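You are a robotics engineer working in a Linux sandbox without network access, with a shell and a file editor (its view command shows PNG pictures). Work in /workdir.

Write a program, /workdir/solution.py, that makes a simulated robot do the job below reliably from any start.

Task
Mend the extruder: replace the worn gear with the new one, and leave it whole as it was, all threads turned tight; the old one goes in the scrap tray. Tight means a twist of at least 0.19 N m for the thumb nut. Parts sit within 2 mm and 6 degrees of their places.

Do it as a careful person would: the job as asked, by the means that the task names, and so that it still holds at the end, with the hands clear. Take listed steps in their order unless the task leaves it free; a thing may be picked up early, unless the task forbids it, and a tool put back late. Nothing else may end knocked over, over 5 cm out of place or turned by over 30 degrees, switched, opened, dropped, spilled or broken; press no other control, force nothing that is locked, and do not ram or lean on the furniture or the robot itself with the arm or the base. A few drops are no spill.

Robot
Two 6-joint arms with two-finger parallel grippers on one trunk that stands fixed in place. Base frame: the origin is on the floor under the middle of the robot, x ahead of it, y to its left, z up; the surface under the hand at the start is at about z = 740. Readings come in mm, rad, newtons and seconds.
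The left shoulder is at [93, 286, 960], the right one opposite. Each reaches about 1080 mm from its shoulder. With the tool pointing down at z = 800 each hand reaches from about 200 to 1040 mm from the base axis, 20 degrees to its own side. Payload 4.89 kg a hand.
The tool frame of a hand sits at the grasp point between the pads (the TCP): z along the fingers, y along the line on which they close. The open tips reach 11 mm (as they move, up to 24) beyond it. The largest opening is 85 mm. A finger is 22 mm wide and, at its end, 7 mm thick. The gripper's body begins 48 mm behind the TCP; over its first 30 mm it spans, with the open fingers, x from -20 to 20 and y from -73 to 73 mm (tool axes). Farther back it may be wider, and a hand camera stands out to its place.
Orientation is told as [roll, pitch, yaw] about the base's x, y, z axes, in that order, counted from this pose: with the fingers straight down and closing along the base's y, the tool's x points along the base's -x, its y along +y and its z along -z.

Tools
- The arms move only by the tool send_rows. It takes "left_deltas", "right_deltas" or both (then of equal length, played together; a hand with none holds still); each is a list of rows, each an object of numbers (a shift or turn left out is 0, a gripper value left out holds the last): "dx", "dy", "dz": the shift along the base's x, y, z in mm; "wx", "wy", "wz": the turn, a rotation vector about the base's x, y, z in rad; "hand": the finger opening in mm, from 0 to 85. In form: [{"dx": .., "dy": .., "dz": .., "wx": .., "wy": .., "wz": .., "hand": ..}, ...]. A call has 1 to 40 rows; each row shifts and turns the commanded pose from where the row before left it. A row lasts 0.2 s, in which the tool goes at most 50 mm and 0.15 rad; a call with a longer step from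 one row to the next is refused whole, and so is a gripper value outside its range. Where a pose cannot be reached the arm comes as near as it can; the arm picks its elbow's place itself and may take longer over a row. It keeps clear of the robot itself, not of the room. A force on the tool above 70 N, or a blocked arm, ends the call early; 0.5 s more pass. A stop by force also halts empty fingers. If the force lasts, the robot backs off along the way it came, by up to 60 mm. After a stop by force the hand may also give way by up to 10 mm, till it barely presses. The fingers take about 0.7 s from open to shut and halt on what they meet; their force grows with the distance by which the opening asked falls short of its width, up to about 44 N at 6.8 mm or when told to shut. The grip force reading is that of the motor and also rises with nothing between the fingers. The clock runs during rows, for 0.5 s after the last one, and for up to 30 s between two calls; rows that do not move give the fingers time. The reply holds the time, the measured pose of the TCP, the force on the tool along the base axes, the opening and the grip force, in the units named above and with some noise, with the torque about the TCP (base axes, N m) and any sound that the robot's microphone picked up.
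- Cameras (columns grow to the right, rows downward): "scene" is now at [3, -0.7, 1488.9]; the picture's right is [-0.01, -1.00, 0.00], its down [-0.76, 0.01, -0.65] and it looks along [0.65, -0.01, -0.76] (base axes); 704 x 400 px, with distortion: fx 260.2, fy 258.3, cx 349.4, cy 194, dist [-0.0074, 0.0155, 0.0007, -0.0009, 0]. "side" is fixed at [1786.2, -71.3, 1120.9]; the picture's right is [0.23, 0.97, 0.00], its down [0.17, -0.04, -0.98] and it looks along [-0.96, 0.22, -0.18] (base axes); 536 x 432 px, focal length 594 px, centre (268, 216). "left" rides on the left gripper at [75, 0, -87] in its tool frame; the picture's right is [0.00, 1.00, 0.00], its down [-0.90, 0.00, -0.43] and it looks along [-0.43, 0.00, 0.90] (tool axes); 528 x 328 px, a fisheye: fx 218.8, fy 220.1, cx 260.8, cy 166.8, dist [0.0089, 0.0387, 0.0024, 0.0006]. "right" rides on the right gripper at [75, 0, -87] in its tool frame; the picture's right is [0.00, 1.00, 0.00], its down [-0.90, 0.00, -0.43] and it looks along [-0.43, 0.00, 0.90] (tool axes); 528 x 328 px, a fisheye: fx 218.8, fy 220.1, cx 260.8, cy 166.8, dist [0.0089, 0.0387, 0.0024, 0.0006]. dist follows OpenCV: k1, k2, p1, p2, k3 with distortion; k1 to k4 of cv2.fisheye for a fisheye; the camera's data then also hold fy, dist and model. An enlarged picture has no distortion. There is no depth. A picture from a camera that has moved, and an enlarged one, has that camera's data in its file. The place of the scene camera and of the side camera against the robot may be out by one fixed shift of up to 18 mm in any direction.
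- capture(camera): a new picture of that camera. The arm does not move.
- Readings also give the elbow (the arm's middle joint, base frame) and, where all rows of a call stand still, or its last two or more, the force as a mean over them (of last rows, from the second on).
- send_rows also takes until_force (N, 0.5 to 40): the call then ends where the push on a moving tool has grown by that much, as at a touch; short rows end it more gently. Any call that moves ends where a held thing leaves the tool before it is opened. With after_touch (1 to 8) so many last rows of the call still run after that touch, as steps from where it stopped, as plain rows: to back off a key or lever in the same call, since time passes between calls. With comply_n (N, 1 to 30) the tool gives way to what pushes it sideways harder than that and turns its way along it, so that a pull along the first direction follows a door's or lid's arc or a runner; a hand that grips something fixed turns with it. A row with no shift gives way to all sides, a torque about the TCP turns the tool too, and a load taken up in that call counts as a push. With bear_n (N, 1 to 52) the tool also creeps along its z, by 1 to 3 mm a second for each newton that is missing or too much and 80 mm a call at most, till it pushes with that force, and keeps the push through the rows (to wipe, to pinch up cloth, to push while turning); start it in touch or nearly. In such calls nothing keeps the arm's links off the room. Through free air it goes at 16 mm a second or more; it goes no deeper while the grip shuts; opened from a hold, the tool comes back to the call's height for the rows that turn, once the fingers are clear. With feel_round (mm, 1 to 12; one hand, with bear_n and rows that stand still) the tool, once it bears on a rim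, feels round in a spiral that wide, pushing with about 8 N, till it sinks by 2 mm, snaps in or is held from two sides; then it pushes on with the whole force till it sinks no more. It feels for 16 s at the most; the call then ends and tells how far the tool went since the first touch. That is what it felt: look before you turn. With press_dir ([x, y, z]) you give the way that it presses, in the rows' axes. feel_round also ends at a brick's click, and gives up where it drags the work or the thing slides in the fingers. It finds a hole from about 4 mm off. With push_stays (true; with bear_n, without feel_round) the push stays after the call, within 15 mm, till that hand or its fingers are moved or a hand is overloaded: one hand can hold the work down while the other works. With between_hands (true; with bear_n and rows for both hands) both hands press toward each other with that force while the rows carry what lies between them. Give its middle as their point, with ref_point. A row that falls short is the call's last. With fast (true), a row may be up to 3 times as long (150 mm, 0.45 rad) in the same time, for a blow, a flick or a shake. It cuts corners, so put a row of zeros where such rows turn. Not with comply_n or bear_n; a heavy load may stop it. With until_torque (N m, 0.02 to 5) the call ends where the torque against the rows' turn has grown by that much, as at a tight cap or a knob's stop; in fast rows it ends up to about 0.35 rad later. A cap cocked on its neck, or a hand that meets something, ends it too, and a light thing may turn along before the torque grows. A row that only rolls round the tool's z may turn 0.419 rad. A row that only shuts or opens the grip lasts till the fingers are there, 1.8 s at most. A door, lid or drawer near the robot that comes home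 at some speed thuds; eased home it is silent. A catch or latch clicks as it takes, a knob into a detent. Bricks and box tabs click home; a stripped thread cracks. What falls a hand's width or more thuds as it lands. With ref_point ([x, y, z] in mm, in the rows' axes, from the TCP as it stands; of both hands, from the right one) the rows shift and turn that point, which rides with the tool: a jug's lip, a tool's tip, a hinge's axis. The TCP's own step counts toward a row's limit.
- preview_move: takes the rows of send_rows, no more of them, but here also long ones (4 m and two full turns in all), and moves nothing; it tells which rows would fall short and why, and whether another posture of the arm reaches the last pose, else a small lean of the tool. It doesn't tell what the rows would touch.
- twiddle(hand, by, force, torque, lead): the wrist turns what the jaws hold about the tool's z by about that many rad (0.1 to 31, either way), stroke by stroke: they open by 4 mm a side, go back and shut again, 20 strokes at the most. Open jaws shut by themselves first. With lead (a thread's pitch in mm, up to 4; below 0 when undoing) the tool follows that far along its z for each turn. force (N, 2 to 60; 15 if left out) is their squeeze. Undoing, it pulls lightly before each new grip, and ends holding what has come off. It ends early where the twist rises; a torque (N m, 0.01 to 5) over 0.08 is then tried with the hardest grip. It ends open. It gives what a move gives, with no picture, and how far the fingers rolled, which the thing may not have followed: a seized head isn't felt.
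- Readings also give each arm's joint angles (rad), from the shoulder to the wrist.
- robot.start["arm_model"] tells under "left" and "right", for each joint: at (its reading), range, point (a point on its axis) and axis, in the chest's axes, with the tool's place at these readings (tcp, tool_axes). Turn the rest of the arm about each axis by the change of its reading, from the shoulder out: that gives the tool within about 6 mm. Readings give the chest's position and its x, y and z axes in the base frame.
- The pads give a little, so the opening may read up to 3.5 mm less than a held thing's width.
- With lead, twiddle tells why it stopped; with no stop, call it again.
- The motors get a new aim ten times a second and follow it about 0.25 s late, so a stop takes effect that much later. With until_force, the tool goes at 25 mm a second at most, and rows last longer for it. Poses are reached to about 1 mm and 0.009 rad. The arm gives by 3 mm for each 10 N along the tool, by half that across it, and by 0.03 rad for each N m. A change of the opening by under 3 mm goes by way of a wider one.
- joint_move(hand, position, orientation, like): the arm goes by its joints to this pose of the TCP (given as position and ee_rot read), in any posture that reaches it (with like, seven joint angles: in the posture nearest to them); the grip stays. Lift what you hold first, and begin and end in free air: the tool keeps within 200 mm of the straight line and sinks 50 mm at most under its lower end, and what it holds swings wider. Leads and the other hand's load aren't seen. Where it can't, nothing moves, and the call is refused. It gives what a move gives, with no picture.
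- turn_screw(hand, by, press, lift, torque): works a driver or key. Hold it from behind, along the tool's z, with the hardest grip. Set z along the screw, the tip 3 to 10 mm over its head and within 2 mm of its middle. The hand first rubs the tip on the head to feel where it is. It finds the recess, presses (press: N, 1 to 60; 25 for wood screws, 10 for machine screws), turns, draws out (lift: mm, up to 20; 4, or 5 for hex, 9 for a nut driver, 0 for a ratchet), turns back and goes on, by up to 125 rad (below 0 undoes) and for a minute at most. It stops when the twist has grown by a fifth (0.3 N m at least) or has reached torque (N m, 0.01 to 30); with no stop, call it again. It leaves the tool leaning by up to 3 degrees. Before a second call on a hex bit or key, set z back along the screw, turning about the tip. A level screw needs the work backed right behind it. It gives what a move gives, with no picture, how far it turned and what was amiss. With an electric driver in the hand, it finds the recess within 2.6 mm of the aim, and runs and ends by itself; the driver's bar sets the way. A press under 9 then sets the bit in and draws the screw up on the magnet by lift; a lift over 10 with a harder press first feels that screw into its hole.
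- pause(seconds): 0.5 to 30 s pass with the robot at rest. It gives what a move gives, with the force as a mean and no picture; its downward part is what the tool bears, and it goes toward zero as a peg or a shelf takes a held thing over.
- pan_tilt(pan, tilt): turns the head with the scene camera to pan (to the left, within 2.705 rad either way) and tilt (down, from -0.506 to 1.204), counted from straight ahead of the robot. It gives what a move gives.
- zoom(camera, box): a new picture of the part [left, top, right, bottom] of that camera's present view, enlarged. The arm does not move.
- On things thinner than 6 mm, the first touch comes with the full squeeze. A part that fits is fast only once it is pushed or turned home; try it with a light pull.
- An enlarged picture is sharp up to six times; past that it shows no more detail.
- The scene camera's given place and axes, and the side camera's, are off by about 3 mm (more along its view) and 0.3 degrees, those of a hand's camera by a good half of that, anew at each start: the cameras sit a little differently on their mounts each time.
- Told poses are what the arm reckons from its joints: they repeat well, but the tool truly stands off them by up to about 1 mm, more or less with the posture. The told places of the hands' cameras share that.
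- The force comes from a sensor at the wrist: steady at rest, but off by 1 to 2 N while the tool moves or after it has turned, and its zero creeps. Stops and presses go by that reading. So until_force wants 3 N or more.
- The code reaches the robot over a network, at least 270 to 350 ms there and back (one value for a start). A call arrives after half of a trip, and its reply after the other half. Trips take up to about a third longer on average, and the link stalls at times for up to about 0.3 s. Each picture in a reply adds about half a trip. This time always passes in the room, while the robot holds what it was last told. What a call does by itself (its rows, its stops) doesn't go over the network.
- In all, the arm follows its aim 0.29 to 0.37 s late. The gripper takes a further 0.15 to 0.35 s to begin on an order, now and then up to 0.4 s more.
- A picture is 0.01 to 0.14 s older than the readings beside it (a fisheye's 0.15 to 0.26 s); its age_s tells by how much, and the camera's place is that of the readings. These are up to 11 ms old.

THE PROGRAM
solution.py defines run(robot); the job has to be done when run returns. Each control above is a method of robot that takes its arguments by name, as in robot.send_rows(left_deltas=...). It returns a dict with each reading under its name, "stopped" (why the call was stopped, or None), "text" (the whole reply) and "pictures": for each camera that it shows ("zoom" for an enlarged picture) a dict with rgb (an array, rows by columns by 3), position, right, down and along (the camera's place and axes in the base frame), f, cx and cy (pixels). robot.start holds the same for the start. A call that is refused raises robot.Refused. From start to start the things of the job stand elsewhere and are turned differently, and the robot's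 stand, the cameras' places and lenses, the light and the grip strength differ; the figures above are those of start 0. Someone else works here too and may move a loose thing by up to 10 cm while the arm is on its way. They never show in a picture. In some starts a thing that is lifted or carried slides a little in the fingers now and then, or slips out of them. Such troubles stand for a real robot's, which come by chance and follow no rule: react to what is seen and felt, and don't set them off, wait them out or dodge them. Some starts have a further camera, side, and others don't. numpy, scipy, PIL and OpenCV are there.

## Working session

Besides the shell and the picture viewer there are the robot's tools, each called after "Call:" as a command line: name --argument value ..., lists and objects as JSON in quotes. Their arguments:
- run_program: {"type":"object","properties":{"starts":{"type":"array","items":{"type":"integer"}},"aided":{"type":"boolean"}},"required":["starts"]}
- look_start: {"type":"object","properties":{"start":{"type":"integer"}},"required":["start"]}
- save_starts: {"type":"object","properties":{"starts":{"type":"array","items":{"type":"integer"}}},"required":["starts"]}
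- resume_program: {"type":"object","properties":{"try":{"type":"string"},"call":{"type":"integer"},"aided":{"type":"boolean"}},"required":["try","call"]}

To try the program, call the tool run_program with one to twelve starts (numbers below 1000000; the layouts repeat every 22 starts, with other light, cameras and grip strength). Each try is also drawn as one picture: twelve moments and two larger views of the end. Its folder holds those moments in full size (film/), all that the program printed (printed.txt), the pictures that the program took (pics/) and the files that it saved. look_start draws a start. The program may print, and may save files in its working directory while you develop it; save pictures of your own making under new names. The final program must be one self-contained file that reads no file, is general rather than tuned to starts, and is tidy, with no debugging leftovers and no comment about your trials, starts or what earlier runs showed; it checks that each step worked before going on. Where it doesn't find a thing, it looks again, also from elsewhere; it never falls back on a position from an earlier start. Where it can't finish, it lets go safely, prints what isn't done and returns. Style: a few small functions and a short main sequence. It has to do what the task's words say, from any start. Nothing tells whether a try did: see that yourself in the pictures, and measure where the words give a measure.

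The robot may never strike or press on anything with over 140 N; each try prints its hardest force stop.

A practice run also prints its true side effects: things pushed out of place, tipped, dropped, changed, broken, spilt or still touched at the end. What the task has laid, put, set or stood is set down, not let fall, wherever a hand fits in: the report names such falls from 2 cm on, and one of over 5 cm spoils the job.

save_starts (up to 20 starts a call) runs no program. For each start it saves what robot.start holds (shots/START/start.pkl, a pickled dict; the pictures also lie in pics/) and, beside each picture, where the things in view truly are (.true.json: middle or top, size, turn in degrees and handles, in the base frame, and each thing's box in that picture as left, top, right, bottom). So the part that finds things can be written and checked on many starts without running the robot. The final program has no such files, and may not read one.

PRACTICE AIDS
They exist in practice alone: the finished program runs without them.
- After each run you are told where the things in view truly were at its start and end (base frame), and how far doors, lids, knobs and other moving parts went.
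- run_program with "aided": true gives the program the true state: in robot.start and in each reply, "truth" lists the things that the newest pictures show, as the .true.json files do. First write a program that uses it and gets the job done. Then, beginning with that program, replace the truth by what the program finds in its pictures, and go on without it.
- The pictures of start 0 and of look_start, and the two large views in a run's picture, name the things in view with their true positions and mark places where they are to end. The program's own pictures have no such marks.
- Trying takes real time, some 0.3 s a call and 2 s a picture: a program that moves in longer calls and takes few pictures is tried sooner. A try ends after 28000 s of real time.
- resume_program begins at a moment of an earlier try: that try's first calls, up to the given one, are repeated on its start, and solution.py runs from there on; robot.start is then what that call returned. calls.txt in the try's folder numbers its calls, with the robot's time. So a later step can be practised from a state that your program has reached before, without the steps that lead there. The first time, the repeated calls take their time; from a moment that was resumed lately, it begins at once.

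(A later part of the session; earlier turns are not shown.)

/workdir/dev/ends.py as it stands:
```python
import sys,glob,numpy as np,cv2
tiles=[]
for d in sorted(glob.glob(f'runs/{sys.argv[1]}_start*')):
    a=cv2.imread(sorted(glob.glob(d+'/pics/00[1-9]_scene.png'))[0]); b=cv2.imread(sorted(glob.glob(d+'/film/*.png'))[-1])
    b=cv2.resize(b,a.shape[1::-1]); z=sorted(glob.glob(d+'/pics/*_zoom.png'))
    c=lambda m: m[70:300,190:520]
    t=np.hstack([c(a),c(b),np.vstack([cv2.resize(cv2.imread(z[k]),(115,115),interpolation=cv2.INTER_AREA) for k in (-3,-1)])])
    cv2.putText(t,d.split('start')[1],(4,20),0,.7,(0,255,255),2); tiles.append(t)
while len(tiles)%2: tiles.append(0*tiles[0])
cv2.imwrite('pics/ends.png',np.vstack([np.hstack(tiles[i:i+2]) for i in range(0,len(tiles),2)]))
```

Call:
run_program --starts '[1224,2400,2401,2402,2403,2404,2405,2406,2407,2408,2409,2410]'

```text
start 1224: the program ran to its end; ended at 628 s after 246 calls; force stops 0; side effects: none; picture: runs/029_start1224/film.png
truly, at the start (base frame, mm): new gear middle [619.0, 129.0, 749.0], turned -11.0 degrees; extruder cover middle [760.0, 39.0, 804.0], turned 135.0 degrees; thumb nut middle [791.0, 8.0, 817.0], turned 135.0 degrees; thumb nut middle [730.0, 69.0, 817.0], turned 135.0 degrees; worn gear middle [760.0, 39.0, 787.0], turned 135.0 degrees; scrap top [860.0, -143.0, 744.0], turned 110.0 degrees; leaflet middle [487.0, -153.0, 873.0], turned 136.0 degrees; spare part holder middle [513.0, 46.0, 750.0], turned 135.0 degrees; scrap tray middle [860.0, -143.0, 751.0], turned 110.0 degrees
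truly, at the end (base frame, mm): new gear middle [760.0, 39.0, 787.0], turned 160.0 degrees; extruder cover middle [761.0, 39.0, 804.0], turned 135.0 degrees; thumb nut middle [791.0, 8.0, 817.0], turned -58.0 degrees; thumb nut middle [730.0, 69.0, 817.0], turned -71.0 degrees; worn gear middle [859.0, -142.0, 753.0], turned 72.0 degrees; scrap top [860.0, -143.0, 744.0], turned 110.0 degrees; leaflet middle [487.0, -153.0, 873.0], turned 136.0 degrees; green cloth middle [416.0, -770.0, 903.0], its own corners [[652.0, -787.0, 905.0], [411.0, -544.0, 903.0], [191.0, -751.0, 905.0], [433.0, -994.0, 903.0]], 100% lying open
new gear: it is no longer where it was
far thumb nut: tight at 0.38 N m
near thumb nut: tight at 0.29 N m
The extruder is mended.

start 2400: the program ran to its end; ended at 578 s after 229 calls; force stops 0; side effects: none; picture: runs/029_start2400/film.png
truly, at the start (base frame, mm): new gear middle [737.0, 68.0, 749.0], turned -15.0 degrees; extruder cover middle [866.0, 145.0, 804.0], turned 135.0 degrees; thumb nut middle [897.0, 115.0, 817.0], turned 135.0 degrees; thumb nut middle [836.0, 175.0, 817.0], turned 135.0 degrees; worn gear middle [866.0, 145.0, 787.0], turned 135.0 degrees; scrap top [921.0, -73.0, 744.0], turned 109.0 degrees; leaflet middle [684.0, -146.0, 873.0], turned 135.0 degrees; spare part holder middle [619.0, 152.0, 750.0], turned 135.0 degrees
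truly, at the end (base frame, mm): new gear middle [866.0, 145.0, 787.0], turned 45.0 degrees; extruder cover middle [866.0, 144.0, 804.0], turned 135.0 degrees; thumb nut middle [897.0, 115.0, 817.0], turned -107.0 degrees; thumb nut middle [836.0, 175.0, 817.0], turned -77.0 degrees; worn gear middle [923.0, -74.0, 753.0], turned 68.0 degrees; scrap top [921.0, -73.0, 744.0], turned 109.0 degrees; green cloth middle [522.0, -664.0, 903.0], its own corners [[758.0, -681.0, 905.0], [517.0, -438.0, 903.0], [297.0, -645.0, 905.0], [539.0, -888.0, 903.0]], 100% lying open
far thumb nut: tight at 0.37 N m
near thumb nut: tight at 0.35 N m
The extruder is mended.

start 2401: the program ran to its end; ended at 601 s after 246 calls; force stops 0; side effects: none; picture: runs/029_start2401/film.png
truly, at the start (base frame, mm): new gear middle [649.0, -59.0, 758.0], turned -12.0 degrees; extruder cover middle [704.0, -53.0, 804.0], turned -135.0 degrees; thumb nut middle [734.0, -23.0, 817.0], turned -135.0 degrees; thumb nut middle [673.0, -83.0, 817.0], turned -135.0 degrees; worn gear middle [704.0, -53.0, 787.0], turned -135.0 degrees; scrap top [839.0, 45.0, 744.0], turned 151.0 degrees; spare part holder middle [697.0, -301.0, 750.0], turned -135.0 degrees; scrap tray middle [839.0, 45.0, 751.0], turned 151.0 degrees
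truly, at the end (base frame, mm): new gear middle [704.0, -53.0, 787.0], turned -37.0 degrees; extruder cover middle [704.0, -53.0, 804.0], turned -135.0 degrees; thumb nut middle [734.0, -23.0, 817.0], turned 15.0 degrees; thumb nut middle [673.0, -83.0, 817.0], turned -8.0 degrees; worn gear middle [838.0, 49.0, 753.0], turned -106.0 degrees; scrap top [839.0, 45.0, 744.0], turned 151.0 degrees; spare part holder middle [697.0, -301.0, 750.0], turned -135.0 degrees
new gear: it has shifted in the fingers
far thumb nut: tight at 0.30 N m
near thumb nut: tight at 0.36 N m
The extruder is mended.

start 2402: the program ran to its end; ended at 631 s after 242 calls; force stops 0; side effects: none; picture: runs/029_start2402/film.png
truly, at the start (base frame, mm): new gear middle [733.0, 92.0, 750.0], turned 128.0 degrees; extruder cover middle [866.0, 145.0, 804.0], turned 135.0 degrees; thumb nut middle [897.0, 115.0, 817.0], turned 135.0 degrees; thumb nut middle [836.0, 175.0, 817.0], turned 135.0 degrees; worn gear middle [866.0, 145.0, 787.0], turned 135.0 degrees; scrap top [861.0, 1.0, 744.0], turned 134.0 degrees; leaflet middle [650.0, -107.0, 873.0], turned 138.0 degrees; spare part holder middle [686.0, 85.0, 750.0], turned 127.0 degrees
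truly, at the end (base frame, mm): new gear middle [866.0, 145.0, 787.0], turned 54.0 degrees; extruder cover middle [866.0, 144.0, 804.0], turned 135.0 degrees; thumb nut middle [897.0, 115.0, 817.0], turned -75.0 degrees; thumb nut middle [836.0, 175.0, 817.0], turned -58.0 degrees; worn gear middle [860.0, 2.0, 753.0], turned 71.0 degrees; scrap top [861.0, 1.0, 744.0], turned 134.0 degrees; green cloth middle [522.0, -664.0, 903.0], its own corners [[758.0, -681.0, 905.0], [517.0, -438.0, 903.0], [297.0, -645.0, 905.0], [539.0, -888.0, 903.0]], 100% lying open
far thumb nut: tight at 0.32 N m
near thumb nut: tight at 0.32 N m
The extruder is mended.

start 2403: the program ran to its end; ended at 745 s after 297 calls; force stops 0; side effects: none; picture: runs/029_start2403/film.png
truly, at the start (base frame, mm): new gear middle [738.0, -60.0, 749.0], turned -33.0 degrees; extruder cover middle [831.0, 39.0, 804.0], turned 135.0 degrees; thumb nut middle [861.0, 8.0, 817.0], turned 135.0 degrees; thumb nut middle [800.0, 69.0, 817.0], turned 135.0 degrees; worn gear middle [831.0, 39.0, 787.0], turned 135.0 degrees; scrap top [866.0, -132.0, 744.0], turned 105.0 degrees; leaflet middle [603.0, -187.0, 873.0], turned 135.0 degrees; spare part holder middle [583.0, 46.0, 750.0], turned 135.0 degrees; scrap tray middle [866.0, -132.0, 751.0], turned 105.0 degrees
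truly, at the end (base frame, mm): new gear middle [831.0, 39.0, 787.0], turned -76.0 degrees; extruder cover middle [831.0, 39.0, 804.0], turned 135.0 degrees; thumb nut middle [861.0, 8.0, 817.0], turned -68.0 degrees; thumb nut middle [800.0, 69.0, 817.0], turned -47.0 degrees; worn gear middle [864.0, -128.0, 753.0], turned 64.0 degrees; scrap top [866.0, -132.0, 744.0], turned 105.0 degrees; leaflet middle [603.0, -187.0, 873.0], turned 135.0 degrees; green cloth middle [487.0, -770.0, 903.0], its own corners [[723.0, -787.0, 905.0], [482.0, -544.0, 903.0], [262.0, -751.0, 905.0], [503.0, -994.0, 903.0]], 100% lying open
new gear: stopped in row 8 (left hand): the held thing left the tool; the commanded pose is now the measured one
new gear: stopped in row 17 (left hand): the held thing left the tool; the commanded pose is now the measured one
far thumb nut: tight at 0.35 N m
near thumb nut: tight at 0.34 N m
The extruder is mended.

start 2404: the program ran to its end; ended at 638 s after 250 calls; force stops 0; side effects: none; picture: runs/029_start2404/film.png
truly, at the start (base frame, mm): new gear middle [457.0, 41.0, 749.0], turned 122.0 degrees; extruder cover middle [760.0, 39.0, 804.0], turned 135.0 degrees; thumb nut middle [791.0, 8.0, 817.0], turned 135.0 degrees; thumb nut middle [730.0, 69.0, 817.0], turned 135.0 degrees; worn gear middle [760.0, 39.0, 787.0], turned 135.0 degrees; scrap top [706.0, -88.0, 744.0], turned 124.0 degrees; leaflet middle [524.0, -197.0, 873.0], turned 135.0 degrees; spare part holder middle [513.0, 46.0, 750.0], turned 135.0 degrees; scrap tray middle [706.0, -88.0, 751.0], turned 124.0 degrees
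truly, at the end (base frame, mm): new gear middle [760.0, 39.0, 787.0], turned -73.0 degrees; extruder cover middle [760.0, 39.0, 804.0], turned 135.0 degrees; thumb nut middle [791.0, 8.0, 817.0], turned -77.0 degrees; thumb nut middle [730.0, 69.0, 817.0], turned -18.0 degrees; worn gear middle [706.0, -87.0, 753.0], turned 61.0 degrees; scrap top [706.0, -88.0, 744.0], turned 124.0 degrees; leaflet middle [524.0, -197.0, 873.0], turned 135.0 degrees; green cloth middle [416.0, -770.0, 903.0], its own corners [[652.0, -787.0, 905.0], [411.0, -544.0, 903.0], [191.0, -751.0, 905.0], [433.0, -994.0, 903.0]], 100% lying open
new gear: it has shifted in the fingers
far thumb nut: tight at 0.29 N m
near thumb nut: tight at 0.32 N m
The extruder is mended.

start 2405: the program ran to its end; ended at 578 s after 227 calls; force stops 0; side effects: none; picture: runs/029_start2405/film.png
truly, at the start (base frame, mm): new gear middle [712.0, -76.0, 749.0], turned -78.0 degrees; extruder cover middle [760.0, 39.0, 804.0], turned 135.0 degrees; thumb nut middle [791.0, 8.0, 817.0], turned 135.0 degrees; thumb nut middle [730.0, 69.0, 817.0], turned 135.0 degrees; worn gear middle [760.0, 39.0, 787.0], turned 135.0 degrees; scrap top [833.0, -157.0, 744.0], turned 114.0 degrees; leaflet middle [493.0, -141.0, 873.0], turned 136.0 degrees; spare part holder middle [513.0, 46.0, 750.0], turned 135.0 degrees; scrap tray middle [833.0, -157.0, 751.0], turned 114.0 degrees; contour slice middle [875.0, -331.0, 745.0], turned 135.0 degrees; contour slice middle [930.0, -276.0, 745.0], turned 135.0 degrees
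truly, at the end (base frame, mm): new gear middle [760.0, 39.0, 787.0], turned 2.0 degrees; extruder cover middle [760.0, 39.0, 804.0], turned 135.0 degrees; thumb nut middle [791.0, 8.0, 817.0], turned -78.0 degrees; thumb nut middle [730.0, 69.0, 817.0], turned -76.0 degrees; worn gear middle [832.0, -158.0, 753.0], turned 61.0 degrees; scrap top [833.0, -157.0, 744.0], turned 114.0 degrees; leaflet middle [493.0, -141.0, 873.0], turned 136.0 degrees; green cloth middle [416.0, -770.0, 903.0], its own corners [[652.0, -787.0, 905.0], [411.0, -544.0, 903.0], [191.0, -751.0, 905.0], [433.0, -994.0, 903.0]], 100% lying open
far thumb nut: tight at 0.33 N m
near thumb nut: tight at 0.31 N m
The extruder is mended.

start 2406: the program ran to its end; ended at 622 s after 237 calls; force stops 0; side effects: none; picture: runs/029_start2406/film.png
truly, at the start (base frame, mm): new gear middle [631.0, 240.0, 749.0], turned -43.0 degrees; extruder cover middle [831.0, 180.0, 804.0], turned 135.0 degrees; thumb nut middle [861.0, 150.0, 817.0], turned 135.0 degrees; thumb nut middle [800.0, 211.0, 817.0], turned 135.0 degrees; scrap top [878.0, 31.0, 744.0], turned 13.0 degrees; leaflet middle [601.0, -58.0, 873.0], turned 132.0 degrees; spare part holder middle [583.0, 187.0, 750.0], turned 135.0 degrees
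truly, at the end (base frame, mm): new gear middle [831.0, 180.0, 787.0], turned -12.0 degrees; extruder cover middle [831.0, 180.0, 804.0], turned 135.0 degrees; thumb nut middle [861.0, 150.0, 817.0], turned -117.0 degrees; thumb nut middle [800.0, 211.0, 817.0], turned -79.0 degrees; worn gear middle [881.0, 31.0, 753.0], turned 73.0 degrees; scrap top [878.0, 31.0, 744.0], turned 13.0 degrees; green cloth middle [487.0, -629.0, 903.0], its own corners [[723.0, -645.0, 905.0], [482.0, -403.0, 903.0], [262.0, -610.0, 905.0], [503.0, -853.0, 903.0]], 100% lying open
far thumb nut: tight at 0.36 N m
near thumb nut: tight at 0.36 N m
The extruder is mended.

start 2407: the program ran to its end; ended at 617 s after 240 calls; force stops 0; side effects: none; picture: runs/029_start2407/film.png
truly, at the start (base frame, mm): new gear middle [729.0, 57.0, 749.0], turned 165.0 degrees; extruder cover middle [795.0, 74.0, 804.0], turned 135.0 degrees; thumb nut middle [826.0, 44.0, 817.0], turned 135.0 degrees; thumb nut middle [765.0, 105.0, 817.0], turned 135.0 degrees; worn gear middle [795.0, 74.0, 787.0], turned 135.0 degrees; scrap top [774.0, -84.0, 744.0], turned -32.0 degrees; leaflet middle [543.0, -138.0, 873.0], turned 137.0 degrees; spare part holder middle [548.0, 81.0, 750.0], turned 135.0 degrees; scrap tray middle [774.0, -84.0, 751.0], turned -32.0 degrees; contour slice middle [911.0, -295.0, 745.0], turned 135.0 degrees
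truly, at the end (base frame, mm): new gear middle [795.0, 74.0, 787.0], turned 174.0 degrees; extruder cover middle [796.0, 74.0, 804.0], turned 135.0 degrees; thumb nut middle [826.0, 44.0, 817.0], turned -56.0 degrees; thumb nut middle [765.0, 105.0, 817.0], turned -46.0 degrees; worn gear middle [774.0, -84.0, 753.0], turned 49.0 degrees; scrap top [774.0, -84.0, 744.0], turned -32.0 degrees; green cloth middle [452.0, -735.0, 903.0], its own corners [[688.0, -752.0, 905.0], [446.0, -509.0, 903.0], [227.0, -716.0, 905.0], [468.0, -959.0, 903.0]], 100% lying open; leaflet middle [543.0, -138.0, 873.0], turned 137.0 degrees
far thumb nut: tight at 0.33 N m
near thumb nut: it is no longer where it was
near thumb nut: tight at 0.36 N m
The extruder is mended.

start 2408: the program ran to its end; ended at 803 s after 275 calls; force stops 0; side effects: none; picture: runs/029_start2408/film.png
truly, at the start (base frame, mm): new gear middle [706.0, -32.0, 749.0], turned -77.0 degrees; extruder cover middle [831.0, -32.0, 804.0], turned 135.0 degrees; thumb nut middle [861.0, -62.0, 817.0], turned 135.0 degrees; thumb nut middle [800.0, -1.0, 817.0], turned 135.0 degrees; scrap top [805.0, -195.0, 744.0], turned 136.0 degrees; leaflet middle [600.0, -264.0, 873.0], turned 134.0 degrees; spare part holder middle [583.0, -25.0, 750.0], turned 135.0 degrees; scrap tray middle [805.0, -195.0, 751.0], turned 136.0 degrees
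truly, at the end (base frame, mm): new gear middle [831.0, -32.0, 787.0], turned 3.0 degrees; extruder cover middle [831.0, -32.0, 804.0], turned 135.0 degrees; thumb nut middle [861.0, -62.0, 817.0], turned -123.0 degrees; thumb nut middle [800.0, -1.0, 817.0], turned -77.0 degrees; worn gear middle [806.0, -196.0, 753.0], turned 59.0 degrees; scrap top [805.0, -195.0, 744.0], turned 136.0 degrees; leaflet middle [600.0, -264.0, 873.0], turned 134.0 degrees
far thumb nut: tight at 0.28 N m
near thumb nut: tight at 0.33 N m
The extruder is mended.

start 2409: the program ran to its end; ended at 600 s after 238 calls; force stops 0; side effects: none; picture: runs/029_start2409/film.png
truly, at the start (base frame, mm): new gear middle [548.0, 193.0, 749.0], turned -29.0 degrees; extruder cover middle [866.0, 145.0, 804.0], turned 135.0 degrees; thumb nut middle [897.0, 115.0, 817.0], turned 135.0 degrees; thumb nut middle [836.0, 175.0, 817.0], turned 135.0 degrees; worn gear middle [866.0, 145.0, 787.0], turned 135.0 degrees; scrap top [936.0, -58.0, 744.0], turned -162.0 degrees; leaflet middle [639.0, -84.0, 873.0], turned 136.0 degrees; spare part holder middle [619.0, 152.0, 750.0], turned 135.0 degrees
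truly, at the end (base frame, mm): new gear middle [866.0, 145.0, 787.0], turned 152.0 degrees; extruder cover middle [866.0, 145.0, 804.0], turned 135.0 degrees; thumb nut middle [897.0, 115.0, 817.0], turned -16.0 degrees; thumb nut middle [836.0, 175.0, 817.0], turned -77.0 degrees; worn gear middle [936.0, -57.0, 753.0], turned 69.0 degrees; scrap top [936.0, -58.0, 744.0], turned -162.0 degrees; green cloth middle [522.0, -664.0, 903.0], its own corners [[758.0, -681.0, 905.0], [517.0, -438.0, 903.0], [297.0, -645.0, 905.0], [539.0, -888.0, 903.0]], 100% lying open
far thumb nut: tight at 0.32 N m
near thumb nut: tight at 0.30 N m
The extruder is mended.

start 2410: the program ran to its end; ended at 632 s after 245 calls; force stops 0; side effects: none; picture: runs/029_start2410/film.png
truly, at the start (base frame, mm): new gear middle [691.0, -9.0, 749.0], turned 81.0 degrees; extruder cover middle [795.0, 74.0, 804.0], turned 135.0 degrees; thumb nut middle [826.0, 44.0, 817.0], turned 135.0 degrees; thumb nut middle [765.0, 105.0, 817.0], turned 135.0 degrees; scrap top [817.0, -138.0, 744.0], turned 111.0 degrees; leaflet middle [615.0, -220.0, 873.0], turned 133.0 degrees; scrap tray middle [817.0, -138.0, 751.0], turned 111.0 degrees; spare part holder middle [548.0, 81.0, 750.0], turned 135.0 degrees; contour slice middle [911.0, -295.0, 745.0], turned 135.0 degrees; contour slice middle [966.0, -241.0, 745.0], turned 135.0 degrees
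truly, at the end (base frame, mm): new gear middle [796.0, 74.0, 787.0], turned 168.0 degrees; extruder cover middle [796.0, 74.0, 804.0], turned 135.0 degrees; thumb nut middle [826.0, 44.0, 817.0], turned -130.0 degrees; thumb nut middle [765.0, 105.0, 817.0], turned -144.0 degrees; worn gear middle [820.0, -137.0, 753.0], turned 68.0 degrees; scrap top [817.0, -138.0, 744.0], turned 111.0 degrees; green cloth middle [452.0, -735.0, 903.0], its own corners [[688.0, -752.0, 905.0], [446.0, -509.0, 903.0], [227.0, -716.0, 905.0], [468.0, -959.0, 903.0]], 100% lying open; leaflet middle [615.0, -220.0, 873.0], turned 133.0 degrees
worn gear: stopped in row 7 (left hand): the held thing left the tool; the commanded pose is now the measured one
far thumb nut: tight at 0.40 N m
near thumb nut: tight at 0.31 N m
The extruder is mended.
```

```bash
cd /workdir && wc -l solution.py && cp solution.py /tmp/sol_before.py && ls dev && cat dev/build.sh && python dev/ends.py 029 && ls -la pics/ends.png
```

```text
1362 solution.py
base.py
build.sh
cls.py
cls2.py
dr.py
dr2.py
ed.py
ends.py
ev.py
good_025.py
harness.py
leaf.py
lg.py
lstat.py
meas.py
mont.py
mv.py
nstat.py
p1_vision.py
p2_hand.py
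p3_job.py
pstat.py
py
qstat.py
rematch.py
sol.py
tab.py
tv.py
wr.py
x_deck.py
x_drop.py
x_nocolour.py
x_right.py
x_torque.py
x_wall.py
#!/bin/bash
cd /workdir
cat dev/p1_vision.py dev/p2_hand.py dev/p3_job.py > dev/sol.py
if [ "$1" = final ]; then cp dev/sol.py solution.py; else cat dev/sol.py dev/harness.py $1 > solution.py; fi
python -c "import solution" && wc -l dev/sol.py
-rw-r--r-- 1 agent agent 3665842 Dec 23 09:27 pics/ends.png
```

View /workdir/pics/ends.png

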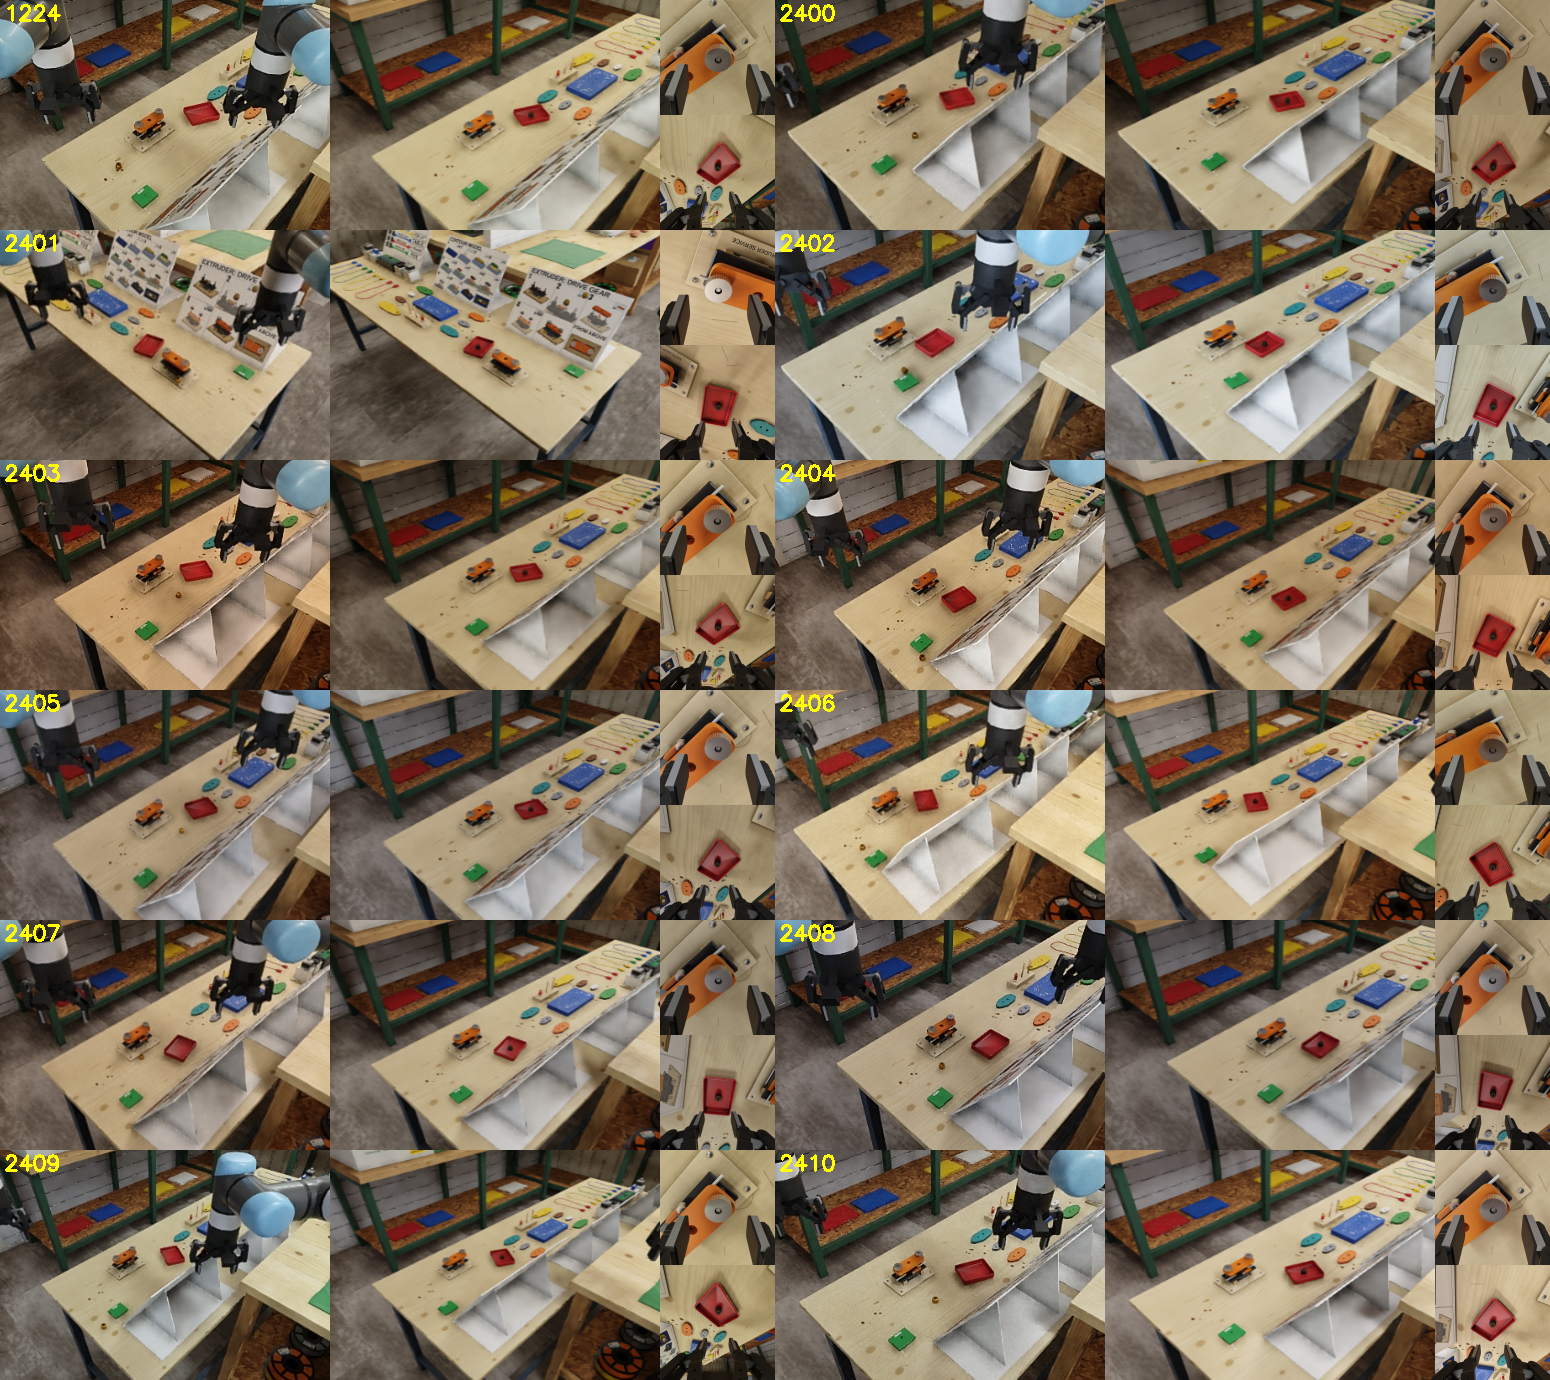

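```bash
cd /workdir && sed -n 1,520p solution.py
```

```text
"""Replace the worn drive gear of the extruder.

Lengths are in mm, angles in rad. A pose is a 4 x 4 matrix in the base frame. A hand's
frame has its origin at the TCP, x away from the camera, y along the closing line, z up.
An aim is a hand's pose as [x, y, z, yaw, pitch, roll], its yaw telling how the wrist is wound.
"""
from contextlib import suppress
from dataclasses import dataclass
from itertools import product

import cv2
import numpy as np
from scipy.spatial.transform import Rotation

BENCH = 740.0
UP = np.array([0.0, 0.0, 1.0])
ALL_ROUND = tuple(np.arange(36) * np.pi / 18)


class Mishap(Exception):
    """A try at a step went wrong; the step can be begun again."""


class FellShort(Mishap):
    """The arm came only as near to its aim as it could."""


class Unfinished(Exception):
    """A step cannot be completed."""


# ---------------------------------------------------------------- geometry

def pose_of(position, yaw=0.0, pitch=0.0, roll=0.0):
    pose = np.eye(4)
    pose[:3, :3] = Rotation.from_euler("xyz", [roll, pitch, yaw]).as_matrix()
    pose[:3, 3] = position
    return pose


def pose_at(aim):
    return pose_of(aim[:3], *aim[3:])


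def raised(aim, by):
    return aim + by * np.eye(6)[2]


def to_base(pose, points):
    return np.asarray(points) @ pose[:3, :3].T + pose[:3, 3]


def to_local(pose, points):
    return (np.asarray(points) - pose[:3, 3]) @ pose[:3, :3]


def nudged(pose, change):
    """The pose shifted by change[:3] and turned about its origin by change[3:]."""
    moved = pose.copy()
    moved[:3, 3] += change[:3]
    moved[:3, :3] = Rotation.from_rotvec(change[3:]).as_matrix() @ pose[:3, :3]
    return moved


def at_height(point, z):
    return np.array([point[0], point[1], z], float)


def heading(vector):
    return np.arctan2(vector[1], vector[0])


def wrap(angle, period=2 * np.pi):
    return (angle + period / 2) % period - period / 2


def apart(a, b):
    """Distance between two points as seen from above."""
    return np.hypot(a[0] - b[0], a[1] - b[1])


def unit(vectors):
    return vectors / (np.linalg.norm(vectors, axis=-1, keepdims=True) + 1e-12)


# ---------------------------------------------------------------- shapes

def rounded_outline(x, half_x, half_y, radius, count):
    """Evenly spaced points of a rounded rectangle about (x, 0), with their tangents."""
    angles = (np.arange(241) + 0.5) * np.pi / 120
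    ring = np.c_[np.cos(angles), np.sin(angles), 0 * angles]
    line = radius * ring + np.sign(ring) * [half_x - radius, half_y - radius, 0] + [x, 0, 0]
    way = np.r_[0, np.cumsum(np.linalg.norm(np.diff(line, axis=0), axis=1))]
    stops = np.linspace(0, way[-1], count, endpoint=False)
    points = np.stack([np.interp(stops, way, column) for column in line.T], 1)
    return points, unit(np.roll(points, -1, 0) - np.roll(points, 1, 0))


class Shape:
    """A solid made of prisms (x, half length, half width, corner radius, foot, top), with
    further visible circles (x, radius, z) such as the mouths of bores. Ribs along the wall
    of the first prism show once the solid is tilted by more than ribs_from."""

    def __init__(self, prisms, circles=(), ribs_from=np.inf):
        self.prisms, self.ribs_from = prisms, ribs_from
        self.radius = max(abs(x) + r + np.hypot(a - r, b - r) for x, a, b, r, _, _ in prisms)
        self.foot = min(prism[4] for prism in prisms)
        self.top = max(prism[5] for prism in prisms)
        self.area = 3.5 * prisms[0][1] * prisms[0][2]
        self.round = all(prism[1] == prism[3] for prism in prisms)
        self.walls = [rounded_outline(*prism[:4], 97) for prism in prisms]
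        rims = [(points + z * UP, tangents)
                for (points, tangents), prism in zip(self.walls, prisms) for z in prism[4:]]
        for x, radius, z in circles:
            points, tangents = rounded_outline(x, radius, radius, radius, 97)
            rims.append((points + z * UP, tangents))
        self.points = np.vstack([points for points, _ in rims])
        self.tangents = np.vstack([tangents for _, tangents in rims])
        heights = np.linspace(*prisms[0][4:], 6)[1:-1]
        self.ribs = np.vstack([self.walls[0][0] + z * UP for z in heights])

    def contains(self, points, margin=-0.05):
        inside = np.zeros(points.shape[:-1], bool)
        for x, half_x, half_y, radius, foot, top in self.prisms:
            dx = np.maximum(np.abs(points[..., 0] - x) - half_x + radius, 0)
            dy = np.maximum(np.abs(points[..., 1]) - half_y + radius, 0)
            inside |= ((np.hypot(dx, dy) < radius + margin)
                       & (points[..., 2] > foot - margin) & (points[..., 2] < top + margin))
        return inside

    def edges(self, pose, eye, with_ribs=False):
        """Points and tangents, in the base frame, of the edges that show from eye. Points that
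        fall together in the picture count once."""
        eye = to_local(pose, eye)
        points, tangents = [self.points], [self.tangents]
        if with_ribs and np.arctan2(np.hypot(*pose[:2, 2]), abs(pose[2, 2])) >= self.ribs_from:
            points.append(self.ribs)
            tangents.append(0 * self.ribs + UP)
        for (wall, along), prism in zip(self.walls, self.prisms):
            facing = np.cross(eye - wall, along)[:, 2] > 0
            heights = np.arange(prism[4] + 0.5, prism[5], self.radius / 20)
            for point in wall[facing != np.roll(facing, 1)]:
                points.append(point + np.outer(heights, UP))
                tangents.append(np.tile(UP, (len(heights), 1)))
        points, tangents = np.vstack(points), np.vstack(tangents)
        sight = unit(eye - points)
        hidden = self.contains(points + np.geomspace(0.4, 50, 14)[:, None, None] * sight).any(0)
        cells = np.rint(sight[~hidden] * np.linalg.norm(eye) / 0.6) @ [1, 1e4, 1e8]
        shown = np.flatnonzero(~hidden)[np.unique(cells, return_index=True)[1]]
        return to_base(pose, points[shown]), tangents[shown] @ pose[:3, :3].T

    def lowest(self, pose):
        return to_base(pose, self.points)[:, 2].min()


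def disc(radius, foot, top, x=0.0):
    return x, radius, radius, radius, foot, top


STUDS = (-43.0, 43.0)
NUT = Shape([disc(12.7, -3, 7), disc(8, -7, -3)], [(0, 3.5, -7), (0, 3.5, 7)], ribs_from=1.0)
GEAR = Shape([disc(9.7, -8, 1), disc(8, 1, 8.2), disc(7.6, -9, -8)],
             [(0, 2.85, -9), (0, 2.85, 9), (0, 7.25, 9)], ribs_from=0.0)
COVER = Shape([(0, 54, 19, 10, -5.5, 5.5)], [(0, 6.4, 5.5)] + [(x, 3.35, 5.5) for x in STUDS])
TRAY = Shape([(0, 55, 42.5, 8, 8, 11), (0, 50, 37.5, 8, -11, -7)])
CLOSED = Shape(COVER.prisms + [disc(12.7, 9.5, 19.5, x) for x in STUDS],
               [(0, 6.4, 5.5)] + [(x, 3.5, 19.5) for x in STUDS])
BODY = Shape([(0, 75, 45, 1, -64.5, -55.5), (0, 53, 23.5, 1, -55.5, -26.5)])
EXTRUDER = Shape(BODY.prisms + [(0, 56, 19, 10, -26.5, 5.5)] + CLOSED.prisms[1:])

# What stands on the deck under the cover (x, y toward the back, half length, radius, top):
# the shaft, the idler and its lever, and at each end a tube, a post and a stud.
FITTINGS = [(0, 0, 2.5, 2.5, -7), (0, 18, 6.6, 6.6, -13.5), (-18, 20, 12, 3.5, -17.5)] + [
    (x, *rest) for x in STUDS for rest in ((11, 19, 3.3, -17.5), (0, 8, 8, -5.5), (0, 3, 3, 18.5))]
FITTING_POINTS = np.vstack([rounded_outline(x, half, radius, radius, 40)[0] + [0, y, z]
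                            for x, y, half, radius, top in FITTINGS
                            for z in np.arange(top, BODY.top, -4)])


# ---------------------------------------------------------------- pictures

def project(picture, points):
    """Pixel (column, row) at which each point shows."""
    rays = np.asarray(points, float) - picture["position"]
    x, y, z = (rays @ picture[axis] for axis in ("right", "down", "along"))
    k = picture.get("dist", np.zeros(4))
    across = np.hypot(x, y) + 1e-9
    if picture.get("model") == "fisheye":
        t = np.arctan2(across, z)
        spread = t * (1 + k[0] * t**2 + k[1] * t**4 + k[2] * t**6 + k[3] * t**8)
    else:
        t = across / np.maximum(z, 1e-3)
        spread = t * (1 + k[0] * np.minimum(t, 2)**2 + k[1] * np.minimum(t, 2)**4)
    column = picture["cx"] + picture["f"] * spread * x / across
    row = picture["cy"] + picture.get("fy", picture["f"]) * spread * y / across
    return np.stack([column, row], -1) - 0.5


def along_sight(picture, points, z):
    """Where the lines of sight through the points meet the level z."""
    rays = np.asarray(points, float) - picture["position"]
    return picture["position"] + rays * (z - picture["position"][2]) / rays[..., 2:]


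def sample(image, pixels, border=cv2.BORDER_REPLICATE):
    pixels = np.clip(pixels, -9, 9999).astype(np.float32)
    return cv2.remap(image, pixels[..., 0], pixels[..., 1], cv2.INTER_LINEAR, borderMode=border)


def level_grid(centre, reach, cell):
    """Points of a level square about centre: x grows with the column, y with the row."""
    steps = cell * np.arange(-int(reach / cell), int(reach / cell) + 1)
    x, y = np.meshgrid(steps, steps)
    return np.dstack([x, y, 0 * x]) + centre


def shades(picture):
    """The picture on a scale on which contrast depends little on the light."""
    if "shades" not in picture:
        rgb = cv2.GaussianBlur(picture["rgb"].astype(np.float32), (0, 0), 0.8)
        picture["shades"] = np.log(rgb + np.float32(0.3 * rgb.mean() + 1))
    return picture["shades"]


def edge_field(picture, grid):
    """Edge directions on the grid, as the cosine and sine of twice the normal's angle."""
    view = cv2.GaussianBlur(sample(shades(picture), project(picture, grid)), (0, 0), 1.0)
    gy, gx = np.gradient(view, axis=(0, 1))
    field = np.dstack([(gx * gx - gy * gy).mean(2), (2 * gx * gy).mean(2)])
    power = (gx * gx + gy * gy).mean(2)
    return field / (0.5 * power + 0.5 * cv2.GaussianBlur(power, (0, 0), 2.0) + 2e-4)[..., None]


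def best_matches(picture, shape, poses, reach):
    """Slide each pose about on its level. Returns (score, pose) where each matches best."""
    centre = poses[0][:3, 3]
    pixel = np.linalg.norm(centre - picture["position"]) / picture["f"]
    cell = max(0.25 + shape.radius / 80, 0.7 * pixel)
    size = int((shape.radius + 2 * shape.top) / cell)
    field = edge_field(picture, level_grid(centre, size * cell + reach, cell))
    matches = []
    for pose in poses:
        points, tangents = shape.edges(pose, picture["position"], with_ribs=True)
        flat = along_sight(picture, points, centre[2])
        twice = 2 * heading((along_sight(picture, points + tangents, centre[2]) - flat).T)
        cells = np.clip(np.rint((flat - centre) / cell).astype(int) + size, 0, 2 * size)
        stencil = np.zeros((2 * size + 1, 2 * size + 1, 2), np.float32)
        np.add.at(stencil, (cells[:, 1], cells[:, 0]), -np.c_[np.cos(twice), np.sin(twice)])
        scores = cv2.matchTemplate(field, stencil, cv2.TM_CCORR) / len(points)
        _, score, _, spot = cv2.minMaxLoc(scores)
        shift = cell * (np.array(spot) - len(scores) // 2)
        matches.append((score, nudged(pose, np.r_[shift, 0, 0, 0, 0])))
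    return sorted(matches, key=lambda match: -match[0])


def nearest_edges(picture, pixels, normals, window):
    """For each pixel, how far along its normal an edge lies, and how distinct it is (0 to 1)."""
    steps = np.arange(-np.ceil(2 * window), np.ceil(2 * window) + 0.1, 0.25)
    line = pixels[:, None] + steps[:, None] * normals[:, None]
    across = normals[:, None, ::-1] * [1, -1]
    slope, sideways = (np.linalg.norm(sample(shades(picture), line + way)
                                      - sample(shades(picture), line - way), axis=2)
                       for way in (normals[:, None], across))
    crest = (slope >= np.roll(slope, 1, 1)) & (slope >= np.roll(slope, -1, 1)) & (slope > sideways)
    crest[:, [0, -1]] = False
    best = (crest * np.sqrt(slope) * np.exp(-0.5 * (steps / window)**2)).argmax(1)
    strength = (crest * slope)[np.arange(len(best)), best]
    return steps[best], strength**2 / (strength**2 + 0.07**2)


def refine(picture, shape, pose, freedom):
    """Fit the shape's edges to the picture. freedom is the doubt about each of the three
    shifts and turns. Returns the pose, and the share of the edges that the picture shows
    in the direction in which it shows fewest."""
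    pixel = np.linalg.norm(pose[:3, 3] - picture["position"]) / picture["f"]
    freedom = np.asarray(freedom, float)
    change = np.zeros(6)
    for window in (1.2, 0.9, 0.6, 0.45, 0.35, 0.35):
        window *= max(1 / pixel, 3.0, shape.radius / 40 / pixel)
        points, tangents = shape.edges(pose, picture["position"])
        pixels = project(picture, points)
        normals = unit(project(picture, points + 0.1 * tangents) - pixels)[:, ::-1] * [1, -1]
        gaps, distinct = nearest_edges(picture, pixels, normals, window)
        motions = [*np.eye(3), *(np.cross(axis, points - pose[:3, 3]) for axis in np.eye(3))]
        slopes = np.stack([((project(picture, points + 1e-3 * motion) - pixels) * normals).sum(1)
                           for motion in motions], 1) * freedom / 1e-3
        weighted = slopes.T * distinct / (window**2 + gaps**2)
        step = np.linalg.solve(weighted @ slopes + np.eye(6), weighted @ gaps - change)
        change += step
        pose = nudged(pose, step * freedom)
    facing = (normals @ [np.cos(ALL_ROUND), np.sin(ALL_ROUND)])**2
    return pose, np.min((distinct * (np.abs(gaps) < 1.2 * window)) @ facing / facing.sum(0))


def match(picture, shape, poses, reach, freedom):
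    """The best fit of the shape within reach of any of the poses, and its quality."""
    fits = [(score, *refine(picture, shape, pose, freedom))
            for score, pose in best_matches(picture, shape, poses, reach)[:3]]
    score, pose, shown = max(fits, key=lambda fit: fit[0] + fit[2])
    return pose, (score + shown) / 2


def attitudes(shape, ground, tilt=0):
    """The poses in which the shape rests on a point of the ground, tilted by so many degrees."""
    poses = [pose_of(ground, yaw, np.radians(tilt)) for yaw in ALL_ROUND]
    if not shape.round:
        poses += [nudged(pose, [0, 0, 0, 0, 0, turn]) for pose in poses for turn in (-0.06, 0.06)]
    elif tilt % 180 == 0:
        poses = poses[:1]
    rise = ground[2] - shape.lowest(poses[0])
    return [nudged(pose, [0, 0, rise, 0, 0, 0]) for pose in poses]


def enlarge(robot, camera, view, point, radius):
    """A new picture of what lies within radius of the point in the camera's present view."""
    size = np.array(view["rgb"].shape[1::-1])
    half = radius * view["f"] / np.linalg.norm(point - view["position"])
    half = int(np.clip(1.15 * half, size[0] / 12, size[1] / 2 - 1))
    middle = np.clip(project(view, point), half, size - half).astype(int)
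    box = np.r_[middle - half, middle + half].tolist()
    return robot.zoom(camera=camera, box=box)["pictures"]["zoom"]


# ---------------------------------------------------------------- colours

# Lowest and highest hue (degrees), saturation and value, where bare bench has (44, 0.3, 1).
WOOD = (33, 0.2, 0.55), (58, 0.5, 1.3)
BRASS = (28, 0.55, 0.15), (58, 1, 9)
ORANGE = (12, 0.45, 0.4), (33, 1, 9)
RED = (-25, 0.3, 0.2), (12, 1, 9)
STEEL = (-180, 0, 0.15), (180, 0.42, 9)
DARK = (-180, 0, 0.01), (180, 1, 0.42)


class Plan:
    """A picture laid out as the view from above on a square about a point."""
    CELL = 2.0

    def __init__(self, picture, centre, reach):
        self.grid = level_grid(centre, reach, self.CELL)
        rgb = sample(picture["rgb"], project(picture, self.grid), cv2.BORDER_CONSTANT)
        rgb = cv2.GaussianBlur(rgb.astype(np.float32), (0, 0), 0.8)
        blueness = rgb[..., 2] / (rgb[..., :2].min(2) + 1)
        paleness = rgb[..., 1] * (blueness > 0.55) * (blueness < 0.94)
        wood = np.median(rgb[paleness >= 0.85 * np.percentile(paleness, 97)], 0) + 1
        self.hsv = cv2.cvtColor(rgb / wood * np.float32([1, 0.92, 0.7]), cv2.COLOR_RGB2HSV)
        self.hsv[..., 0] = wrap(self.hsv[..., 0], 360)
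        self.bench = self.bare_bench()

    def coloured(self, colour):
        return ((self.hsv >= colour[0]) & (self.hsv <= colour[1])).all(2).astype(np.uint8)

    def bare_bench(self):
        """The largest even stretch of wood, with its specks and scratches."""
        value = cv2.medianBlur(self.hsv[..., 2], 5)
        even = cv2.morphologyEx(value, cv2.MORPH_GRADIENT, brush(2)) < 0.2 * value
        wood = cv2.morphologyEx(self.coloured(WOOD) * even, cv2.MORPH_OPEN, brush(2))
        labels = cv2.connectedComponents(wood)[1]
        largest = np.bincount(labels.ravel(), (wood * value**4).ravel()).argmax()
        return cv2.morphologyEx(wood * (labels == largest), cv2.MORPH_CLOSE, brush(4))

    def patches(self, colour, area):
        """Middles of the patches of a colour that are about that large, each with the share
        of bare bench around it."""
        mask = cv2.morphologyEx(self.coloured(colour) * (1 - self.bench), cv2.MORPH_CLOSE, brush(2))
        mask = cv2.morphologyEx(mask, cv2.MORPH_OPEN, brush(2))
        count, labels, stats, _ = cv2.connectedComponentsWithStats(mask)
        for label in range(1, count):
            if 0.25 < stats[label, cv2.CC_STAT_AREA] * self.CELL**2 / area < 3.5:
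                patch = np.uint8(labels == label)
                around = cv2.dilate(patch, brush(16)) > cv2.dilate(patch, brush(6))
                yield self.grid[patch > 0].mean(0), self.bench[around].mean()

    def taken(self, points):
        """For each point, from 0 over bare bench to 1 over anything else."""
        cells = (points - self.grid[0, 0])[None, :, :2] / self.CELL
        return 1 - sample(255 * self.bench, cells)[0] / 255


def brush(radius):
    return cv2.getStructuringElement(cv2.MORPH_ELLIPSE, (2 * radius + 1, 2 * radius + 1))


# ---------------------------------------------------------------- the hand

TRAVEL = BENCH + 128
SURVEY = BENCH + 270
FREE_DEPTH = 195.0
LEANS = (0.0, -0.12, -0.24, -0.36, -0.5)
ROW_KEYS = ("dx", "dy", "dz", "wx", "wy", "wz")


def rows_between(start, end, step):
    """Rows that lead from one aim to another. An upright hand that only rolls does so faster."""
    change, turn = end - start, 0.145
    upright = np.abs([start[4:], end[4:]]).max() < 0.02
    rolling = abs(change[3]) > max(0.3, 2.5 * abs(change[2])) and apart(start, end) < 3
    if upright and rolling:
        centred = np.r_[end[:2], start[2:4], end[4:]]
        if not np.allclose(centred, start):
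            return rows_between(start, centred, step) + rows_between(centred, end, step)
        turn = 0.41
    count = int(max(np.linalg.norm(change[:3]) / step, np.abs(change[3:]).sum() / turn)) + 1
    turns = Rotation.from_euler("ZYX", np.linspace(start[3:], end[3:], count + 1))
    return [dict(zip(ROW_KEYS, np.r_[change[:3] / count, rotation].round(6).tolist()))
            for rotation in (turns[1:] * turns[:-1].inv()).as_rotvec()]


def differ(aim, other):
    return (np.abs(aim - other) > [2] * 3 + [0.05] * 3).any()


def not_leaning_back(aim):
    return np.r_[aim[:4], min(aim[4], 0.1), 0]


def hand_points(opening):
    """Points on the finger tips (the first twelve), fingers, camera and wrist."""
    gap = opening / 2
    rings = [(11, gap, -23), (11, gap + 7, -23), (11, gap + 12, 0), (18, gap + 25, 25),
             (20, 60, 48), (37, 70, 78), (45, 45, 150), (60, 60, 242)]
    points = [(x * i, y * j, z) for x, y, z in rings for i in (-1, 0, 1) for j in (-1, 1)]
    return np.array(points + [(x, y, 65) for x in (-60, -80, -100) for y in (-25, 0, 25)])


def carried(camera, pose):
    """The place and axes of a camera after a change of frame."""
    axes = {axis: pose[:3, :3] @ camera[axis] for axis in ("right", "down", "along")}
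    return axes | {"position": to_base(pose, camera["position"])}


class Hand:
    """One arm with its gripper and camera. station is the pose of the place on the bench where
    it works, with y toward the bench's back."""

    def __init__(self, robot, side, station):
        self.robot, self.side, self.station = robot, side, station
        self.sign = 1 if side == "left" else -1
        self.reply = robot.start
        first_joint = robot.start["arm_model"][side]["point"][0]
        self.base = np.add(robot.start["chest position"], first_joint)
        self.aim = self.measured()
        self.camera = carried(robot.start["pictures"][side], np.linalg.inv(self.pose))
        self.opening = 85.0
        self.load = self.gripped_at = None

    def read(self, name):
        return np.array(self.reply[f"{self.side}_{name}"], float)

    def measured(self):
        aim = np.r_[self.read("position"), self.read("ee_rot")[::-1]]
        aim[3] = self.wound(aim, aim[3])
        return aim

    @property
    def pose(self):
        return pose_at(self.measured())

    def bearing(self, point):
        """The heading of the arm when its wrist is over the point."""
        return heading(point[:3] - self.base) + self.sign * np.arcsin(134 / apart(point, self.base))

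    def wound(self, point, yaw):
        return self.bearing(point) + wrap(yaw - self.bearing(point))

    def wrist_joints(self, aim):
        """The three joints of the wrist, from the hand to the end of the forearm."""
        pose = pose_at(aim)
        first = to_base(pose, 242 * UP)
        across = pose_of(first, self.bearing(first))[:3, 1]
        second = first - 100 * unit(np.cross(across, pose[:3, 2]))
        return np.array([first, second, second + self.sign * 134 * across])

    def too_far(self, aim):
        return np.linalg.norm(self.wrist_joints(aim)[2] - self.base) > 815.5

    def reaches(self, aim):
        """Whether the arm is long enough, its wrist in range and its forearm well off the bench."""
        first, second, third = self.wrist_joints(aim)
        twist = heading((first - second) @ pose_at(aim)[:3, :3])
        return not self.too_far(aim) and abs(twist) < 2.95 and third[2] > BENCH + 140

    def trespass(self, aim):
        """How far the hand or wrist gets into the room of the boards that lean at the back."""
        slope = self.station[:3, 1] - 0.45 * UP
        fingers = to_base(pose_at(aim), hand_points(40)) @ slope
        wrist = self.wrist_joints(aim) @ slope + 70
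        return max(np.r_[fingers, wrist].max() - self.station[:3, 3] @ slope - FREE_DEPTH, 0)

    def effort(self, aim):
        return 0.1 * abs(aim[3] - self.bearing(aim)) + 2 * abs(aim[4]) + self.trespass(aim) / 8

    def drawn_in(self, aim):
        """The aim, as much nearer to the shoulder as the arm needs."""
        aim = aim.copy()
        while self.too_far(aim):
            aim[:2] += 3 * unit(self.base[:2] - aim[:2])
        return aim

    def overhead(self, aim, height=TRAVEL):
        return self.drawn_in(raised(aim, max(height - aim[2], 0)))

    def send(self, rows, **options):
        self.reply = self.robot.send_rows(**{f"{self.side}_deltas": rows}, **options)

    def move(self, *aims, opening=None, step=45, rests=0, tied=False, **options):
        """Set the fingers, then go through the aims. Returns whether a touch ended the move.
        A hand that is tied to something fixed stands off its aim, so its pose is no guide."""
        rows = []
        if opening is not None:
            self.opening = float(min(opening, 85))
            rows.append({"hand": self.opening})
        for aim in aims:
            rows += rows_between(self.aim, aim, step)
            self.aim = aim.copy()
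        rows += [{}] * rests
        for first in range(0, len(rows), 40):
            self.send(rows[first:first + 40], **options)
            if self.reply["stopped"]:
                break
```

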